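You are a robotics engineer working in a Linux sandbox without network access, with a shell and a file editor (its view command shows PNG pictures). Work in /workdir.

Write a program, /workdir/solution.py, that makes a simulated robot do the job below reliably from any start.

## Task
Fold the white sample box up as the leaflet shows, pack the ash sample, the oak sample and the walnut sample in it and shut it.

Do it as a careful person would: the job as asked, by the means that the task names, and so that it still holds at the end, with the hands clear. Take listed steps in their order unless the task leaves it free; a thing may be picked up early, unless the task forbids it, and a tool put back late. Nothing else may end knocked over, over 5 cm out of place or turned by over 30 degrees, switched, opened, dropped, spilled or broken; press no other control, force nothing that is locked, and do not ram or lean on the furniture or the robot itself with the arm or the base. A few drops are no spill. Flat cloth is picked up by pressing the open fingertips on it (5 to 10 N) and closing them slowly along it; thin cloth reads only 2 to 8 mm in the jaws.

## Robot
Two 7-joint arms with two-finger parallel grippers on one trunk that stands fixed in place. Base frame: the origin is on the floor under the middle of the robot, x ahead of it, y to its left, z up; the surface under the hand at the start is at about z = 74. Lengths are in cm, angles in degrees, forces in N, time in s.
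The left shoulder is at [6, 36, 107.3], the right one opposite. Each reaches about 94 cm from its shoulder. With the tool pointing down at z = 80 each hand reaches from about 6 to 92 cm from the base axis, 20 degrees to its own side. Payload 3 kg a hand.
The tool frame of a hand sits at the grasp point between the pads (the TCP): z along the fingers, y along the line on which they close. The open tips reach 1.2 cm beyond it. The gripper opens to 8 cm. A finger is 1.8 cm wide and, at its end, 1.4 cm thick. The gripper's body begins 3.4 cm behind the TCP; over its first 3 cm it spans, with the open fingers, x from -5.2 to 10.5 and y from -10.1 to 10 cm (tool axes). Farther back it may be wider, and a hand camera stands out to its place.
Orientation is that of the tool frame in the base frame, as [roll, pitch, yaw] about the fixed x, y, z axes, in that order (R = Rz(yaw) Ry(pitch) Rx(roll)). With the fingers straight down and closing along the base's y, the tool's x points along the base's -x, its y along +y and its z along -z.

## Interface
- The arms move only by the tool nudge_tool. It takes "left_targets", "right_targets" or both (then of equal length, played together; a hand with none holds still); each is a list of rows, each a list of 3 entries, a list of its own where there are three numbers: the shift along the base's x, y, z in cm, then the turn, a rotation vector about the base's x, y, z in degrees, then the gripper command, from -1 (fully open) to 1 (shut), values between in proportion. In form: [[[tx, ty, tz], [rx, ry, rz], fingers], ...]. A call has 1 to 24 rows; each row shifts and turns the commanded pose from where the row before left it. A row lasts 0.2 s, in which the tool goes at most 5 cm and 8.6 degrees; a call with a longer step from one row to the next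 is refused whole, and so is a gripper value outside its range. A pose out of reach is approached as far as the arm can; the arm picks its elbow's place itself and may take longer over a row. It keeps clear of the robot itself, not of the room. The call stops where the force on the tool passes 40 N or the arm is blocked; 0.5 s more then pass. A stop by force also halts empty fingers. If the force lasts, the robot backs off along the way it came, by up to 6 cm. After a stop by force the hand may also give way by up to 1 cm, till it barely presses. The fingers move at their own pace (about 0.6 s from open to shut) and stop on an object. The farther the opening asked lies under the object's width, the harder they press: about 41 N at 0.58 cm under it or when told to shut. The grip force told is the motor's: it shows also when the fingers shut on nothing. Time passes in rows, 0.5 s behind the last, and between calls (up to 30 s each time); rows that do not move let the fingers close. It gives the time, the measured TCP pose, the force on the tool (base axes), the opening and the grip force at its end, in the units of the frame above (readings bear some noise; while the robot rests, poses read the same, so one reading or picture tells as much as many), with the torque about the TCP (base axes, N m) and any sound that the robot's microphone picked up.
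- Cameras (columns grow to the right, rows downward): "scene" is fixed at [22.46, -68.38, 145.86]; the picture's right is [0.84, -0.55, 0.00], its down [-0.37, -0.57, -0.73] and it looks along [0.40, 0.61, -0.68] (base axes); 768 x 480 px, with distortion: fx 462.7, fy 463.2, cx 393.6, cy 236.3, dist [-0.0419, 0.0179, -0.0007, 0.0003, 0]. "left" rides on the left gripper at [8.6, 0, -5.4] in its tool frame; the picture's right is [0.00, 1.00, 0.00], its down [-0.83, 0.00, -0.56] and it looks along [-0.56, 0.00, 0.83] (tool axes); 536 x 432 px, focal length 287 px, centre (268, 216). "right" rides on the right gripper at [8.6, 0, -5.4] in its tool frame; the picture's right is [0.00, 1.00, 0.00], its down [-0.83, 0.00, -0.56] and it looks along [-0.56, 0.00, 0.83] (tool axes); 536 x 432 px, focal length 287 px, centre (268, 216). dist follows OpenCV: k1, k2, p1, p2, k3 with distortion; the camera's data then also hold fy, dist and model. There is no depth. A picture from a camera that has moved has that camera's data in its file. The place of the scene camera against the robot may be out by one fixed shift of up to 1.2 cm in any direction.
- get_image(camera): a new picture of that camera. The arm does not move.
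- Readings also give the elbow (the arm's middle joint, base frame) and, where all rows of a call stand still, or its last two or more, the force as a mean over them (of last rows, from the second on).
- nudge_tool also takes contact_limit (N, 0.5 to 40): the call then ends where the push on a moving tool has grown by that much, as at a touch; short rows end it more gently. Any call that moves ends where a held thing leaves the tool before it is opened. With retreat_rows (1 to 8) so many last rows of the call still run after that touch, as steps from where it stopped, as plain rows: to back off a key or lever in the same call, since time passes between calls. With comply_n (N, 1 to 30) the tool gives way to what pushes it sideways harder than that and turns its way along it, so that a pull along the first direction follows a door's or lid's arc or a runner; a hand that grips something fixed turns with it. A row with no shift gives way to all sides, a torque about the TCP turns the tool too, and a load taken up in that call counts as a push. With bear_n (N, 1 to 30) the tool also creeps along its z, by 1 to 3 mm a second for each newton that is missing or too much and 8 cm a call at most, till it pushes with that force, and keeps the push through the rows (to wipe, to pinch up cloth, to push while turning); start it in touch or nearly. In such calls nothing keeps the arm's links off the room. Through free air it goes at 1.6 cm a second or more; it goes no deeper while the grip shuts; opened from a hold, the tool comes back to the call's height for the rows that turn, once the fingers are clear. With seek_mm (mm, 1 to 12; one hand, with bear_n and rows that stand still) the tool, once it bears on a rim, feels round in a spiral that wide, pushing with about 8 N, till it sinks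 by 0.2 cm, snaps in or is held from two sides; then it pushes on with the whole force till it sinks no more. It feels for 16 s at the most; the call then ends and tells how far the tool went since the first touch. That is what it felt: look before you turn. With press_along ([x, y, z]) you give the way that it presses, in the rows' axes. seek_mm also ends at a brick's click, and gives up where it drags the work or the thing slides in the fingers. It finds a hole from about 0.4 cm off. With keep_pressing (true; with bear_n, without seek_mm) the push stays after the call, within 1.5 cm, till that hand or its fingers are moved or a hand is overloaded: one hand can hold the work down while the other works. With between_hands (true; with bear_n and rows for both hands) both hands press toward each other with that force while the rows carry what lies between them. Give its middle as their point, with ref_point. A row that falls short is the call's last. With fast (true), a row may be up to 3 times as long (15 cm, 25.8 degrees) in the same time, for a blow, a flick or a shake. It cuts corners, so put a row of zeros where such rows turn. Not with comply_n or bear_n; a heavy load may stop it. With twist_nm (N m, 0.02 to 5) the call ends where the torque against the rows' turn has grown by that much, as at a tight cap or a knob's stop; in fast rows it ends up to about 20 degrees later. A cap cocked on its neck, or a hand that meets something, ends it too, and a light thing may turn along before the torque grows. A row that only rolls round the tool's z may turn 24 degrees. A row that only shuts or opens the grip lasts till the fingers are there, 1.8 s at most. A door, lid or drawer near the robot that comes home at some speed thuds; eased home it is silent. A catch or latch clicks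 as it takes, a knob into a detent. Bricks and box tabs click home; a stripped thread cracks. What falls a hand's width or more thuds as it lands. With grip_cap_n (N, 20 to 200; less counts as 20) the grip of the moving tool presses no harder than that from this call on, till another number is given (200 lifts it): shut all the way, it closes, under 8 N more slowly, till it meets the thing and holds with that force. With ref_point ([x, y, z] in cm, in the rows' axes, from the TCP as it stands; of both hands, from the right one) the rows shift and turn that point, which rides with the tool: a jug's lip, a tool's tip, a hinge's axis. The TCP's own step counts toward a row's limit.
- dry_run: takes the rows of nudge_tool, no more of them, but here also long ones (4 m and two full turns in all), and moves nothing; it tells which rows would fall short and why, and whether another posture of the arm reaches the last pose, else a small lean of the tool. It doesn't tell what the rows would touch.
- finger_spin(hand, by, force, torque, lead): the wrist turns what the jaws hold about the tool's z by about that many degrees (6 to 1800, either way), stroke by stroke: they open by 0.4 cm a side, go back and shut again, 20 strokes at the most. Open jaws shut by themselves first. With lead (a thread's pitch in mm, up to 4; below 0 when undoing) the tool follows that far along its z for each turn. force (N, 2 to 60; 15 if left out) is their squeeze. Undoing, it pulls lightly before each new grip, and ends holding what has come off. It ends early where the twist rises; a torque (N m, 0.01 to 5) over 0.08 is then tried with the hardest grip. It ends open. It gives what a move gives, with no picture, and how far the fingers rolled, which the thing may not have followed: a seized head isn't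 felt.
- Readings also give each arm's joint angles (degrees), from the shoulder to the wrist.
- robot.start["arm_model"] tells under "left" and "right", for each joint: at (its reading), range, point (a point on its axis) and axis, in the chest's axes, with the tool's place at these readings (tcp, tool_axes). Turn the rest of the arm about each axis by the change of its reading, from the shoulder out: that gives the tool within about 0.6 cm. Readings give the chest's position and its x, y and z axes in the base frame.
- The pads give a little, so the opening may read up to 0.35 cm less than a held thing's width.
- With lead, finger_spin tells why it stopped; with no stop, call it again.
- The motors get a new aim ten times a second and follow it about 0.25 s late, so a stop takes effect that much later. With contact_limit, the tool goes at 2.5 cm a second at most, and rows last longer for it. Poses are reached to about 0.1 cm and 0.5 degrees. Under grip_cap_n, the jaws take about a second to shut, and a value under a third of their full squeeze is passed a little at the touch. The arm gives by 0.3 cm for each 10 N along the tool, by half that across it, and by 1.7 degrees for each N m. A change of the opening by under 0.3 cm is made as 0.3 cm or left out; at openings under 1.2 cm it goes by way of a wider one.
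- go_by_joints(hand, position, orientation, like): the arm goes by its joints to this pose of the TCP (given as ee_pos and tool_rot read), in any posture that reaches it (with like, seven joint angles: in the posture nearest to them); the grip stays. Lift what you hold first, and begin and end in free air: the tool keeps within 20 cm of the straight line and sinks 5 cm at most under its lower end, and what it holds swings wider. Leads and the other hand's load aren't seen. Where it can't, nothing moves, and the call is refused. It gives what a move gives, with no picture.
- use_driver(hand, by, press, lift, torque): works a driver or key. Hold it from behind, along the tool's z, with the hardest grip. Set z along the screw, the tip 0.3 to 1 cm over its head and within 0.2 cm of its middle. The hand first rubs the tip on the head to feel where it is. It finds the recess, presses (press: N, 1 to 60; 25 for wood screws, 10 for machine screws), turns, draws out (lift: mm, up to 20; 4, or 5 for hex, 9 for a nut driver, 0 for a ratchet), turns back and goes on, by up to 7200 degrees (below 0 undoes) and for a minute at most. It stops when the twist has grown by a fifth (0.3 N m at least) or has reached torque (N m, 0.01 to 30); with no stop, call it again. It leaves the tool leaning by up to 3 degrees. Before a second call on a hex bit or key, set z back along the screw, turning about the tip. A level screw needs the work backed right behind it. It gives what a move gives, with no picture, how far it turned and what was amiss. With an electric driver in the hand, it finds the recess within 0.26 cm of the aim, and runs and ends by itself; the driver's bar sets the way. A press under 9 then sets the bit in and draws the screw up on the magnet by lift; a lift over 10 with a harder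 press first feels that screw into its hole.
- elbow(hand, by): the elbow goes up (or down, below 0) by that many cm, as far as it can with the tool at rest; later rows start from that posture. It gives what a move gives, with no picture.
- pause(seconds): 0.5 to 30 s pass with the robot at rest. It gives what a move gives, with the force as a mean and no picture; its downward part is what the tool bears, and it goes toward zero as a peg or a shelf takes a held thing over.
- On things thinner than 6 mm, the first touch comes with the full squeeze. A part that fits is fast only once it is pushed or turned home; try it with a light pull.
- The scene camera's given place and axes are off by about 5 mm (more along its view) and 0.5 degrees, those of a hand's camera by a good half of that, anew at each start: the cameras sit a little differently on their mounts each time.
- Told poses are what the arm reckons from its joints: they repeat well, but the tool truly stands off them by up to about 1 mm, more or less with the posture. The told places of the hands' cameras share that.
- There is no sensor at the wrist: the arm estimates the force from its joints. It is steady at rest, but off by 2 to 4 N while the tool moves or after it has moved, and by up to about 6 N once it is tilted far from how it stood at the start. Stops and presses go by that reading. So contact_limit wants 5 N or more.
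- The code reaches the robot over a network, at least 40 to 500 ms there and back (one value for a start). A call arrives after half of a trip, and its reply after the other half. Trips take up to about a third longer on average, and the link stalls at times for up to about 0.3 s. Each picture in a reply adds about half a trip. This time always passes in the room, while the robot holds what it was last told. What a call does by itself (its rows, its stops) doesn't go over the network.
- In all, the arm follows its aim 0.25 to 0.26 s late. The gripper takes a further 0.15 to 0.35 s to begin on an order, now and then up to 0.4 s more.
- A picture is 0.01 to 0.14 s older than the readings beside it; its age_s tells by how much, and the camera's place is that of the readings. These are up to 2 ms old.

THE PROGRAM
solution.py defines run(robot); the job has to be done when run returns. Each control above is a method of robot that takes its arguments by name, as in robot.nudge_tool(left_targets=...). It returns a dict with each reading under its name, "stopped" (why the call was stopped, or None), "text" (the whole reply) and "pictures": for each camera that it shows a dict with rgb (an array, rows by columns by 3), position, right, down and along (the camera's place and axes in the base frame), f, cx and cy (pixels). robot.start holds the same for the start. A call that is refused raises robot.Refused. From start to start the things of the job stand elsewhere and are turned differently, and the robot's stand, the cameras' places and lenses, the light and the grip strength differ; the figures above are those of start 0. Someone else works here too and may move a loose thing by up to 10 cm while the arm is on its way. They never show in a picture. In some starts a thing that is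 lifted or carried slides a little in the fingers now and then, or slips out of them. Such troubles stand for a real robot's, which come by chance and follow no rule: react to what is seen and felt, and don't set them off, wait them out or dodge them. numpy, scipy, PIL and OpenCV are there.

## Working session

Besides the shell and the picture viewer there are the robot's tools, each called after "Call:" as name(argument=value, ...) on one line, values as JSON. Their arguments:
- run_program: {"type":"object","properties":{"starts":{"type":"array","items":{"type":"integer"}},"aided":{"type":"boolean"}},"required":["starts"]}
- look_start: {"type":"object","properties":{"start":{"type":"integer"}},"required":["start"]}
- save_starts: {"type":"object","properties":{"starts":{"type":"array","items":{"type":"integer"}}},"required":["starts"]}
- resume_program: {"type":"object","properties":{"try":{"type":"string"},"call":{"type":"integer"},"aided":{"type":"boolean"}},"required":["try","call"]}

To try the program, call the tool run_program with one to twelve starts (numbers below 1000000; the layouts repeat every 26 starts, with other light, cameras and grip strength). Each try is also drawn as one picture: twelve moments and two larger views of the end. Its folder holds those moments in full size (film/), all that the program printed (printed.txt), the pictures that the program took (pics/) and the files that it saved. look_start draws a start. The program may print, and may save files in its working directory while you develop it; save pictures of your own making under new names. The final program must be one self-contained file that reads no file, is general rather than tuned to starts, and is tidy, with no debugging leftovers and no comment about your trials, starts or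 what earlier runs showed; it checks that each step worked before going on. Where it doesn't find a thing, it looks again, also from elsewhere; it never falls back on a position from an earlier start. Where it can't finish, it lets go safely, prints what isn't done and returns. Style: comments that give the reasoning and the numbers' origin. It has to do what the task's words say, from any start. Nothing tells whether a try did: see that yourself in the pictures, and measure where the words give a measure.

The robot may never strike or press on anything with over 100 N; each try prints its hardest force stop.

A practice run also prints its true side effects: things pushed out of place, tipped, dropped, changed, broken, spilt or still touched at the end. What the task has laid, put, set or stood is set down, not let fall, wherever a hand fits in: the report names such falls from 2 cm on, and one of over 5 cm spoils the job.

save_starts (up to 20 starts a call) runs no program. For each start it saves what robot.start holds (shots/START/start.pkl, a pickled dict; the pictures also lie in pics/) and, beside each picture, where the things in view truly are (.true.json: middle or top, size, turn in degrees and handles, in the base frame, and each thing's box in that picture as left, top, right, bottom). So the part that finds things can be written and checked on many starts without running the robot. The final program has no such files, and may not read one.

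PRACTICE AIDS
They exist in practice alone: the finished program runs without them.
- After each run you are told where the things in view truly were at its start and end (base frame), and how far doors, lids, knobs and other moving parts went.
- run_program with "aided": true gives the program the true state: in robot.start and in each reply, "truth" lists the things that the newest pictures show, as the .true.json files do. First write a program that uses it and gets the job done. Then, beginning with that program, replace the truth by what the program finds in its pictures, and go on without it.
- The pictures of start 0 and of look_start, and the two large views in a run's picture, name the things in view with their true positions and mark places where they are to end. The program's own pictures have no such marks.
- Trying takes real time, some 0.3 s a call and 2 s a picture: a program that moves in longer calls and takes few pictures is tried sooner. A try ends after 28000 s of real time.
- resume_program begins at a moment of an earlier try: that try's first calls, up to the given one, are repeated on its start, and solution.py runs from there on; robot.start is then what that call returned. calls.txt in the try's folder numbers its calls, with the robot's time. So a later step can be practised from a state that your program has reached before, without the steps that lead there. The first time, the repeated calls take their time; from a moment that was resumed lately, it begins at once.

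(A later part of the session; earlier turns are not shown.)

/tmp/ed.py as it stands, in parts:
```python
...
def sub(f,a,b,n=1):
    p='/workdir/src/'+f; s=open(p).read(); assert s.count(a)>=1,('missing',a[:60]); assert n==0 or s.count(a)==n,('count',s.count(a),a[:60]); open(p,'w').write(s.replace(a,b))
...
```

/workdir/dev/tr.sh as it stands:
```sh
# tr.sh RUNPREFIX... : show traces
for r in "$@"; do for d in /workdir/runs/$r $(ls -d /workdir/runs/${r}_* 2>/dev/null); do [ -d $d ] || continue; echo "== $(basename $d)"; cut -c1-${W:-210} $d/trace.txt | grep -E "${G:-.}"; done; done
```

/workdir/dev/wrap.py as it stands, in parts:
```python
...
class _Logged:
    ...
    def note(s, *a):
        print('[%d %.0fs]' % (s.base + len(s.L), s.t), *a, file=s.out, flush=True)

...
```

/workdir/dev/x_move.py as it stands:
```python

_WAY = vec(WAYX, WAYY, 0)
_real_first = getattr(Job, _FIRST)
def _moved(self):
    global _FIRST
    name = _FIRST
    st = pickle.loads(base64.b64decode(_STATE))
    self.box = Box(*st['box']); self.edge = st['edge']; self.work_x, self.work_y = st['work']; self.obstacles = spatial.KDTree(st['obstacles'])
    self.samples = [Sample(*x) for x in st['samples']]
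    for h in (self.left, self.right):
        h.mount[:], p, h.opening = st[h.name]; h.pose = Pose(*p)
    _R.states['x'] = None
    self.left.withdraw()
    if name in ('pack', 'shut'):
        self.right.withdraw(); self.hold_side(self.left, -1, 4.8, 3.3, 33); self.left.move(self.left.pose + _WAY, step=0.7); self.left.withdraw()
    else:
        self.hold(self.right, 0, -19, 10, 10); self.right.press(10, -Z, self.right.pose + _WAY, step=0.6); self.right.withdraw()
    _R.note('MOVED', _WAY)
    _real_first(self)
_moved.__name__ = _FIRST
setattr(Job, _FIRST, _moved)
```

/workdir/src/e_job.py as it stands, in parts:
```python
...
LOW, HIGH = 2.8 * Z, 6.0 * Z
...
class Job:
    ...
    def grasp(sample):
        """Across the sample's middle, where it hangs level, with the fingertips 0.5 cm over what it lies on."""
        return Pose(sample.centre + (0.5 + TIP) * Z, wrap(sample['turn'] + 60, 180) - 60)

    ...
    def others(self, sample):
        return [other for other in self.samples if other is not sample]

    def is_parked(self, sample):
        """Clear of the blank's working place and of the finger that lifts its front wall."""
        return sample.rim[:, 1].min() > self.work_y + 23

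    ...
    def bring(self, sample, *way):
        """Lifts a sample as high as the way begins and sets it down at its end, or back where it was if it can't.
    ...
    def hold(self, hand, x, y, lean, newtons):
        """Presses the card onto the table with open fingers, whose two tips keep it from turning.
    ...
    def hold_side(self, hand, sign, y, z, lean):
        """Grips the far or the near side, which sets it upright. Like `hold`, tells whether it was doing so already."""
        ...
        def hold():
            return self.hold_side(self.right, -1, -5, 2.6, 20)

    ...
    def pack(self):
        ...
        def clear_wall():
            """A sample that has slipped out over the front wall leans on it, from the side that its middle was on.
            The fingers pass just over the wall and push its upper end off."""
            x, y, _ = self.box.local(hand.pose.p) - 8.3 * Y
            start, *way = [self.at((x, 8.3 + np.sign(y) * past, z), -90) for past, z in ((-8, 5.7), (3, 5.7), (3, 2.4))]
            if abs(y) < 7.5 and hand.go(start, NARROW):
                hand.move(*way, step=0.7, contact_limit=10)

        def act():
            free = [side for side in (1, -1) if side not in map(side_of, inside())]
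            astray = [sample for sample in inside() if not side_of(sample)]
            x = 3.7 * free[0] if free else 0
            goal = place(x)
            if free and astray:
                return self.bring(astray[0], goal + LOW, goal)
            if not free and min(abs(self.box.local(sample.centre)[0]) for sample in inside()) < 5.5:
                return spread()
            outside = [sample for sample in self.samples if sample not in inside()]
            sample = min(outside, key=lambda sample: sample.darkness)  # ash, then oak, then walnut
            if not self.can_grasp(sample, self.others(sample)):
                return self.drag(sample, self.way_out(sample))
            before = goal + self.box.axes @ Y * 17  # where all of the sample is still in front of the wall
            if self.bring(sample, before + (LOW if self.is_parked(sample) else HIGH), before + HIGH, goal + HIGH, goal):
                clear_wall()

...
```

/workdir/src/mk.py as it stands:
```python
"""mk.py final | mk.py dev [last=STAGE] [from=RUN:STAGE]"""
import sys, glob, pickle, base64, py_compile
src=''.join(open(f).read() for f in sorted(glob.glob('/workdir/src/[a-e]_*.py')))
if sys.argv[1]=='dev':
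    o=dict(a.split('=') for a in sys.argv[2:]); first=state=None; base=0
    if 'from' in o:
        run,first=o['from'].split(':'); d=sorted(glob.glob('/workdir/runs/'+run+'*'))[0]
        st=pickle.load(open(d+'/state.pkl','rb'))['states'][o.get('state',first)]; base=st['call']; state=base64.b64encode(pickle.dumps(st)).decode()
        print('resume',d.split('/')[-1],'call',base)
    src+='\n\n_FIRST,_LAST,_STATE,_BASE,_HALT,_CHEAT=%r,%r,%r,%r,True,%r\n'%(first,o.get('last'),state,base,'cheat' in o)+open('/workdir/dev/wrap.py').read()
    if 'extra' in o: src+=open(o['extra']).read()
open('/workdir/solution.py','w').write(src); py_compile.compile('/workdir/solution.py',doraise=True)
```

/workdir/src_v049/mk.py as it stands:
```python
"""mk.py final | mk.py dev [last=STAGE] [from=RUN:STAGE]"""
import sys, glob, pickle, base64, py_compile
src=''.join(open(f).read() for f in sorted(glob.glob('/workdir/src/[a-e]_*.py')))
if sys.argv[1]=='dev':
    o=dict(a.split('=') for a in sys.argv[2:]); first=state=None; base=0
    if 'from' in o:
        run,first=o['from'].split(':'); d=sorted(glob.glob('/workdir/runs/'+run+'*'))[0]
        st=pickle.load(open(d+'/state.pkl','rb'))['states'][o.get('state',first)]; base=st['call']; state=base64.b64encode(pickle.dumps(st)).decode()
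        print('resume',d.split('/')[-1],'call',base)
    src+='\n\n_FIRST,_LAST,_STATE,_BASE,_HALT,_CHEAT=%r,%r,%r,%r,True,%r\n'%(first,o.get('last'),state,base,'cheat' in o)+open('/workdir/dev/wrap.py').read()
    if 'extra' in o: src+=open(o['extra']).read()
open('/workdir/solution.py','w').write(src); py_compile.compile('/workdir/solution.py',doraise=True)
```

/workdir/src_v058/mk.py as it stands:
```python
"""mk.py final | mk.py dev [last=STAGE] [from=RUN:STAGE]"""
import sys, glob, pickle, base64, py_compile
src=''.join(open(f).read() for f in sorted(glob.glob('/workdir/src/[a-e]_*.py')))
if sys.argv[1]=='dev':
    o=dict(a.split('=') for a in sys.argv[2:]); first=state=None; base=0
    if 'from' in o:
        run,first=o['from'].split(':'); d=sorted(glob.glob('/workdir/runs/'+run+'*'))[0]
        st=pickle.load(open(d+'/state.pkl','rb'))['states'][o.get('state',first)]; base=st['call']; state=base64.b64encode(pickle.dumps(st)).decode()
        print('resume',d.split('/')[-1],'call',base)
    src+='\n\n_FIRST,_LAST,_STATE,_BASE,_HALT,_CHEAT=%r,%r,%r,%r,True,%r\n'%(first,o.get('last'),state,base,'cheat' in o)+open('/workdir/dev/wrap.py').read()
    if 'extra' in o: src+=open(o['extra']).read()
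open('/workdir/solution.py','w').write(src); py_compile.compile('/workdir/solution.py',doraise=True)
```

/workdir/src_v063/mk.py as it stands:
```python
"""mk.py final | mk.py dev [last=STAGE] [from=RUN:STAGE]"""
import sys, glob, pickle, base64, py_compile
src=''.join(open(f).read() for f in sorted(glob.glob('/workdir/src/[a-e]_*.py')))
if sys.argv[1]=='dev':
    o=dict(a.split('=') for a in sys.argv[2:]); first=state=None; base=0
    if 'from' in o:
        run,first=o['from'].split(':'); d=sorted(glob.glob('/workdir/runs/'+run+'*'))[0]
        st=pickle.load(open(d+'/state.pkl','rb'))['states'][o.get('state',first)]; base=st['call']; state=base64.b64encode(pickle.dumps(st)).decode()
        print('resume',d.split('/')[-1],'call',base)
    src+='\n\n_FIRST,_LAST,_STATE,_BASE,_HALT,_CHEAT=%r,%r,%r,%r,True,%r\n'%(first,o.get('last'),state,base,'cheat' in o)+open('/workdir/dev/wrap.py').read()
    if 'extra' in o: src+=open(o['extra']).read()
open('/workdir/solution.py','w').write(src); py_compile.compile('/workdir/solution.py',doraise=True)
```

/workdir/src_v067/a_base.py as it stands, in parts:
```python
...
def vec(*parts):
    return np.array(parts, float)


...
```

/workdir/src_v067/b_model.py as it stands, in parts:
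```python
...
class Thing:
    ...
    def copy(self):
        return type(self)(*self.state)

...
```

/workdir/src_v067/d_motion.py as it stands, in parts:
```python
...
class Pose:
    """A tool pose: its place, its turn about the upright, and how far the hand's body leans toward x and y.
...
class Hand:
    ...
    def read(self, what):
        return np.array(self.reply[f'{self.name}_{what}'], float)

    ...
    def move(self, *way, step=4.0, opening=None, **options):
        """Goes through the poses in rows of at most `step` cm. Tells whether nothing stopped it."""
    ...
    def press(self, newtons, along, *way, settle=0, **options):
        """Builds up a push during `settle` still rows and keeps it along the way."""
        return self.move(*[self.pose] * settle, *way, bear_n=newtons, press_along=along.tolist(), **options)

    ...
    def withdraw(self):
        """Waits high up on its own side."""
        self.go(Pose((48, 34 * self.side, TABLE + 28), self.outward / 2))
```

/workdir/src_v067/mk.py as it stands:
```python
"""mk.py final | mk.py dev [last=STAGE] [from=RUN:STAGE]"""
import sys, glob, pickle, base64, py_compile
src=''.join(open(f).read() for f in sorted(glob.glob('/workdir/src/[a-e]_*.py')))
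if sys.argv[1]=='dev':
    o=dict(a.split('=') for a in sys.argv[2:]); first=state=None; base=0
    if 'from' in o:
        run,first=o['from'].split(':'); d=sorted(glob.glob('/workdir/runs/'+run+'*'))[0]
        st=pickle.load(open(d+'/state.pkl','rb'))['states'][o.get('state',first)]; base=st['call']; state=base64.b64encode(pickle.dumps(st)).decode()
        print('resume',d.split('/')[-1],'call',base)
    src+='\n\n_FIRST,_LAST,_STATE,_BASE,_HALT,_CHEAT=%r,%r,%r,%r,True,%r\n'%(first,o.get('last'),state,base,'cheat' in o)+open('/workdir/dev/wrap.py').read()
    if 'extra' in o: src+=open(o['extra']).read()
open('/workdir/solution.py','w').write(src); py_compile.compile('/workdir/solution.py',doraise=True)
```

```bash
cd /workdir && python3 - <<'E'
exec(open('dev/ed.py').read())
sub('e_job.py','''            if self.bring(sample, before + (LOW if self.is_parked(sample) else HIGH), before + HIGH, goal + HIGH, goal):
                clear_wall()''','''            # It is first drawn out of the row, so as not to pass over the others. The arm reaches to x = 78 there.
            out = Pose((min(sample['x'], 78), *before.p[1:]), self.grasp(sample).yaw)
            lift = LOW if self.is_parked(sample) else HIGH
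            if self.bring(sample, out + lift, before + lift, before + HIGH, goal + HIGH, goal):
                clear_wall()''')
E
cat > /tmp/xm.py <<'E'

_real_fold = Job.fold; _N = [0]
def _fold(self, name, *a):
    _N[0] += 1
    way = {2: vec(-4, -12, 0), 10: vec(11, 7, 0)}.get(_N[0])
    if way is not None:
        self.left.withdraw(); self.hold(self.right, 0, -19, 10, 10); self.right.press(10, -Z, self.right.pose + way, step=0.6); self.right.withdraw()
        _R.note('MOVED', way)
    _real_fold(self, name, *a)
Job.fold = _fold
_real_close = Job.close_lid; _C = [0]
def _close(self):
    _C[0] += 1
    if _C[0] == 1:
        old = self.box.copy(); self.right.withdraw(); self.hold_side(self.left, -1, 1, 3.3, 0); self.left.move(self.left.pose + vec(5, 6, 0), step=0.7); self.left.withdraw(); self.box = old
        _R.note('MOVED before closing')
    _real_close(self)
Job.close_lid = _close
E
python3 src/mk.py dev from=067_start41:fold_sides extra=/tmp/xm.py
```

```text
resume 067_start41 call 118
```

Call:
resume_program(try="067_start41", call=118, aided=true)

```text
start 41: the program ran to its end; ended at 1636 s after 690 calls; force stops 0; side effects: none; picture: runs/071_start41/film.png
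truly, at the start (base frame, cm): white sample box middle [67.1, -4.6, 74.1], turned -173.0 degrees; ash sample middle [63.9, 26.2, 74.8], turned -95.0 degrees; white sample box inside top [67.1, -4.8, 74.3], turned -173.0 degrees; oak sample middle [75.8, 23.5, 74.8], turned 16.0 degrees; walnut sample middle [89.9, 9.2, 74.8], turned 140.0 degrees; white sample box right back ear middle [57.0, -17.1, 74.1], turned to 0.0 degrees (shut 90.0, open 0.0); white sample box right side middle [55.5, -6.1, 74.1], turned to 0.0 degrees (shut 90.0, open 0.0); white sample box back wall middle [68.5, -15.6, 74.1], turned to -0.0 degrees (shut 90.0, open 0.0); white sample box right lid wing middle [59.4, -27.8, 74.1], turned to 0.0 degrees (shut 90.0, open 0.0); white sample box right front ear middle [54.1, 5.1, 74.1], turned to -0.0 degrees (shut 90.0, open 0.0); white sample box lid middle [69.8, -26.2, 74.1], turned to 0.0 degrees (shut 90.0, open 0.0); white sample box inner wall middle [65.0, 11.9, 74.1], turned to 0.0 degrees (shut 90.0, open 0.0); white sample box front wall middle [65.7, 6.4, 74.1], turned to -0.0 degrees (shut 90.0, open 0.0); white sample box wall top middle [65.3, 9.2, 74.1], turned to -0.0 degrees (shut 90.0, open 0.0); white sample box left back ear middle [80.0, -14.1, 74.1], turned to 0.0 degrees (shut 90.0, open 0.0); white sample box left side middle [78.6, -3.1, 74.1], turned to 0.0 degrees (shut 90.0, open 0.0)
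truly, at the end (base frame, cm): white sample box middle [59.8, -2.4, 74.1], turned -180.0 degrees; white sample box back wall middle [59.8, -11.1, 76.6], turned to 87.5 degrees (shut 90.0, open 0.0); white sample box wall top middle [59.8, 6.0, 79.1], turned to 85.9 degrees (shut 90.0, open 0.0); white sample box front wall middle [59.8, 6.3, 76.6], turned to 89.4 degrees (shut 90.0, open 0.0); white sample box inner wall middle [59.8, 5.6, 76.7], turned to 93.2 degrees (shut 90.0, open 0.0); white sample box right lid wing middle [51.1, -2.8, 76.9], turned to 91.1 degrees (shut 90.0, open 0.0); white sample box lid flap middle [59.8, 5.1, 76.6], turned to 85.8 degrees (shut 90.0, open 0.0); white sample box lid middle [59.8, -3.1, 78.8], turned to 93.9 degrees (shut 90.0, open 0.0); white sample box right side middle [50.6, -2.4, 76.6], turned to 89.5 degrees (shut 90.0, open 0.0); white sample box left lid wing middle [68.5, -2.8, 76.9], turned to 88.4 degrees (shut 90.0, open 0.0)
truly, parts that move: white sample box right back ear turns from 90 (shut) to 0 (open) degrees: 0 at the start, -8.7 to 149 on the way, 89.4 at the end; white sample box right side turns from 90 (shut) to 0 (open) degrees: 0 at the start, -0.4 to 140.2 on the way, 89.5 at the end; white sample box back wall turns from 90 (shut) to 0 (open) degrees: -0 at the start, -2 to 90.5 on the way, 87.5 at the end; white sample box right lid wing turns from 90 (shut) to 0 (open) degrees: 0 at the start, 0 to 153.9 on the way, 91.1 at the end; white sample box right front ear turns from 90 (shut) to 0 (open) degrees: -0 at the start, -8.4 to 150.4 on the way, 89.6 at the end; white sample box lid turns from 90 (shut) to 0 (open) degrees: 0 at the start, -0.6 to 93.9 on the way, 93.9 at the end; white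 sample box inner wall turns from 90 (shut) to 0 (open) degrees: 0 at the start, 0 to 120.8 on the way, 93.2 at the end; white sample box front wall turns from 90 (shut) to 0 (open) degrees: -0 at the start, -0.1 to 90.6 on the way, 89.4 at the end
The box is folded, packed and shut.
```

```bash
cd /workdir && G='fit |!|MOVED|##|REF' W=175 sh dev/tr.sh 071 | grep -v samples | sed 's/ cpu.*//'
```

```text
== 071_start41
[118 213s] ## fold_sides
[129 232s] fit ok ag 0.99 [59.8 -2.7 -0.2] err [-0.03 -0.    0.07] FS=1/0(1.00) 
[155 280s] fit ok ag 1.00 [59.7 -2.8 -1. ] err [-0.07 -0.05 -0.05] FS=35/31(1.00) 
[170 314s] MOVED [ -4. -12.   0.]
[181 332s] fit ok ag 1.00 [ 57.6 -12.3  -2.2] err [-0.1  -0.19 -0.09] NS=-1/0(1.00) ~FS=35/30 
[185 345s] ## place_blank
[189 351s] fit ok ag 0.99 [ 57.6 -12.1  -2. ] err [-0.09 -0.01  0.08] ~FS=35/30 
[200 375s] fit ok ag 0.99 [58.1 -2.6 -2.3] err [-0.12 -0.    0.14] ~FS=35/30 
[211 395s] fit ok ag 1.00 [59.5 -2.4  0.2] err [-0.14  0.09 -0.1 ] ~FS=35/30 
[216 401s] fit ok ag 1.00 [59.5 -2.5  0.1] err [-0.05 -0.01 -0.23] NS=-1/-0(1.00) ~FS=35/30 
[226 420s] fit ok ag 0.99 [59.6 -2.5  0. ] err [-0.04 -0.04  0.05] NS=-1/0(1.00) ~FS=35/30 
[242 452s] fit ok ag 1.00 [60.  -2.5  0.7] err [ 0.04 -0.1  -0.23] NS=30/30(1.00) ~FS=35/30 
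[254 470s] fit ok ag 1.00 [60.  -2.5  0.8] err [-0.   -0.05 -0.14] FS=34/30(1.00) 
[267 507s] fit ok ag 1.00 [59.9 -2.5  0.6] err [ 0.    0.01 -0.08] FS=83/82(1.00) 
[280 542s] fit ok ag 1.00 [60.1 -2.5  1.1] err [-0.08 -0.05 -0.03] NS=82/83(1.00) 
[280 542s] ## fold_ears
[292 572s] fit ok ag 1.00 [60.  -2.5  1. ] err [-0.06 -0.04 -0.12] FS=76/76(1.00) FBE=86/86(1.00) 
[304 604s] fit ok ag 0.97 [60.1 -2.6  1. ] err [-0.02 -0.06 -0.15] NS=76/77(1.00) NBE=85/86(0.89) 
[317 630s] fit ok ag 0.99 [60.1 -2.5  1.2] err [-0.02 -0.    0.03] FS=76/76(1.00) FFE=-1/-1(1.00) 
[329 660s] fit ok ag 1.00 [60.1 -2.5  1.2] err [ 0.   -0.01  0.2 ] FS=79/78(1.00) FFE=86/86(1.00) 
[341 693s] fit ok ag 1.00 [60.2 -2.4  1. ] err [-0.07 -0.05  0.02] NS=77/78(1.00) NFE=87/87(1.00) 
[341 693s] ## fold_front
[351 708s] fit ok ag 0.92 [60.2 -2.4  0.9] err [-0.13 -0.   -0.07] FW=1/0(1.00) IW=2/0(1.00) ~WT=-5/-0 
[366 747s] fit ok ag 0.91 [60.2 -2.5  0.8] err [-0.05 -0.06  0.04] FW=45/43(1.00) IW=2/1(0.89) ~WT=-3/1 
[374 770s]   ! fold_front>work>attempt>roll_over:1365 stopped in row 1 (left hand): the held thing left the tool; the commanded pose is now the measured one
[387 794s]   ! fold_front>work>attempt>roll_over:1378 heard: click, click
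[397 810s] fit ok ag 0.99 [60.2 -2.7  0.5] err [-0.07 -0.03 -0.02] FW=88/89(1.00) IW=69/92(0.00) ~WT=70/87 
[397 810s] ## fold_lid_rims
[403 820s] fit ok ag 0.99 [60.2 -2.6  0.5] err [-0.08  0.06 -0.04] 
[417 850s] MOVED [11.  7.  0.]
[428 870s] fit ok ag 0.87 [67.5  3.1  4.4] err [-0.04  0.03  0.02] FWG=2/0(0.97) 
[449 914s] fit ok ag 1.00 [59.8 -3.1 -0. ] err [-0.06  0.03  0.27] FWG=2/0(1.00) 
[459 934s] fit ok ag 0.89 [59.9 -3.1 -0.1] err [-0.09  0.   -0.13] FWG=1/0(1.00) 
[493 1007s] fit ok ag 0.86 [60.2 -3.4 -1.3] err [-0.08  0.03  0.1 ] FWG=90/89(0.96) 
[504 1024s] fit ok ag 0.88 [60.3 -3.4 -1.4] err [-0.11  0.03 -0.  ] NWG=-0/0(1.00) 
[520 1066s] fit ok ag 0.86 [60.4 -3.4 -0.5] err [-0.06 -0.    0.1 ] NWG=92/92(0.83) 
[547 1126s] fit ok ag 0.82 [60.4 -3.4 -0.5] err [-0.05 -0.07  0.2 ] FL=59/58(0.95) 
[547 1126s] ## raise_back
[559 1148s] fit ok ag 0.89 [60.4 -3.4 -0.7] err [ 0.05 -0.24  0.09] BW=2/-0(1.00) LID=-3(0.00) 
[574 1197s] fit ok ag 0.87 [60.4 -3.4 -0.9] err [ 0.09 -0.19  0.04] BW=36/35(0.94) LID=-1(0.00) 
[574 1197s] ## pack
[602 1243s] fit ok ag 0.95 [60.3 -3.3 -0.7] err [-0.01 -0.14  0.27] 
[631 1288s] fit ok ag 0.97 [60.3 -3.3 -0.7] err [-0.   -0.11  0.27] 
[651 1317s] fit ok ag 0.96 [60.3 -3.3 -0.7] err [-0.05 -0.13  0.28] 
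[680 1358s] fit ok ag 0.97 [60.2 -3.3 -0.7] err [-0.06 -0.1   0.28] 
[688 1367s] ## shut
[703 1387s] fit ok ag 0.93 [60.3 -3.4 -0.7] err [ 0.02 -0.16  0.25] BW=36/35(0.95) LID=-2/-0(0.00) 
[703 1387s] ## raise_back
[714 1415s] MOVED before closing
[717 1422s]   ! shut>work>attempt>act>close_lid>go:785 stopped in row 6 (left hand): changed by as much as was asked; the commanded pose now lies on the row's line, as far alo
[733 1440s] fit ok ag 0.96 [65.2  2.6 -1.4] err [-0.14 -0.05 -0.22] BW=36/35(0.96) LID=-2/-0(0.92) ~FWG=82/89 ~NWG=96/92 
[760 1513s] fit ok ag 0.91 [59.7 -3.1 -0.2] err [ 0.   -0.07 -0.17] BW=34/35(0.95) LID=1/-0(1.00) ~FWG=82/89 ~NWG=96/92 
[760 1513s] ## raise_back
[805 1627s] fit ok ag 0.95 [59.7 -2.5  0.2] err [-0.11 -0.06  0.08] BW=84/88(0.97) LID=95/94(0.99) ~NBE=85/89 ~FWG=82/88 ~NWG=96/91 
[808 1636s] ## end
```

```bash
cd /workdir; ls runs | tail -4; rm -rf src_v071 && cp -r src src_v071; python3 src/mk.py final && wc -l solution.py && awk 'length>120' solution.py | wc -l; python3 -m pyflakes solution.py 2>&1 | head; grep -n -i -E "trial|start [0-9]|run 0|debug|TODO|truth|open\(|pickle|print\(" solution.py; diff <(cat src_v067/[a-e]_*.py) solution.py
```

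```text
068_start42
069_start42
070_start42
071_start41
1612 solution.py
0
python3.13: No module named pyflakes
1606:        print('The box is folded, packed and shut.')
1608:        print(f'Gave up at: {trouble}. Not done:', ', '.join(step.__name__.replace('_', ' ') for step in steps))
916c916
<     def achieve(self, what, done, act, check, tries=4):
---
>     def achieve(self, what, done, act, check, tries):
1253a1254,1275
>     def fetch_back(self):
>         """Brings the box back to its working place: by its near side if that stands up, otherwise by pushes."""
>         self.left.withdraw()
>         if self.box['near side'] < 70:
>             return self.place_blank()
>         self.right.withdraw()
>         self.hold_side(self.left, -1, 1, 3.3, 0)
>         if self.left.pinches:
>             self.box.state[:3] = self.work_x, self.work_y, 0
>             self.left.move(self.at((-9.15, 1, 3.3), self.left.outward), step=0.7, contact_limit=10)
>         self.left.withdraw()
> 
>     def work(self, what, done, act, check, tries):
>         """Like `achieve`, but a box that has been moved by over 5 cm is fetched back first, to keep it in reach."""
>         def attempt():
>             if norm(self.box.state[:2] - (self.work_x, self.work_y)) > 5:
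>                 self.fetch_back()
>             else:
>                 act()
> 
>         self.achieve(what, done, attempt, check, tries)
> 
1256c1278
<         self.achieve(f'folding the {name}', lambda: self.box[name] > enough, lambda: hold() and act(), look, tries=9)
---
>         self.work(f'folding the {name}', lambda: self.box[name] > enough, lambda: hold() and act(), look, tries=9)
1374,1375c1396,1397
<         self.achieve('locking the front wall', lambda: self.box['front wall'] > 85 and self.left.clicks >= 2,
<                      lambda: hold() and self.roll_over(), look, tries=9)
---
>         self.work('locking the front wall', lambda: self.box['front wall'] > 85 and self.left.clicks >= 2,
>                   lambda: hold() and self.roll_over(), look, tries=9)
1436c1458
<         self.achieve('folding the back wall', lambda: self.box.lid_slope() > 25, act, self.look_at_lid, tries=6)
---
>         self.work('folding the back wall', lambda: self.box.lid_slope() > 25, act, self.look_at_lid, tries=7)
1498c1520,1523
<             if self.bring(sample, before + (LOW if self.is_parked(sample) else HIGH), before + HIGH, goal + HIGH, goal):
---
>             # It is first drawn out of the row, so as not to pass over the others. The arm reaches to x = 78 there.
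>             out = Pose((min(sample['x'], 78), *before.p[1:]), self.grasp(sample).yaw)
>             lift = LOW if self.is_parked(sample) else HIGH
>             if self.bring(sample, out + lift, before + lift, before + HIGH, goal + HIGH, goal):
1503,1504c1528,1529
<         self.achieve('packing the samples', lambda: len(inside()) == 3, act,
<                      lambda: self.find_samples(self.look_inside()), tries=14)
---
>         self.work('packing the samples', lambda: len(inside()) == 3, act,
>                   lambda: self.find_samples(self.look_inside()), tries=14)
1570c1595
<         self.achieve('shutting the lid', lambda: self.box['back wall'] + self.box['lid'] > 170, act, check)
---
>         self.work('shutting the lid', lambda: self.box['back wall'] + self.box['lid'] > 170, act, check, tries=5)
```

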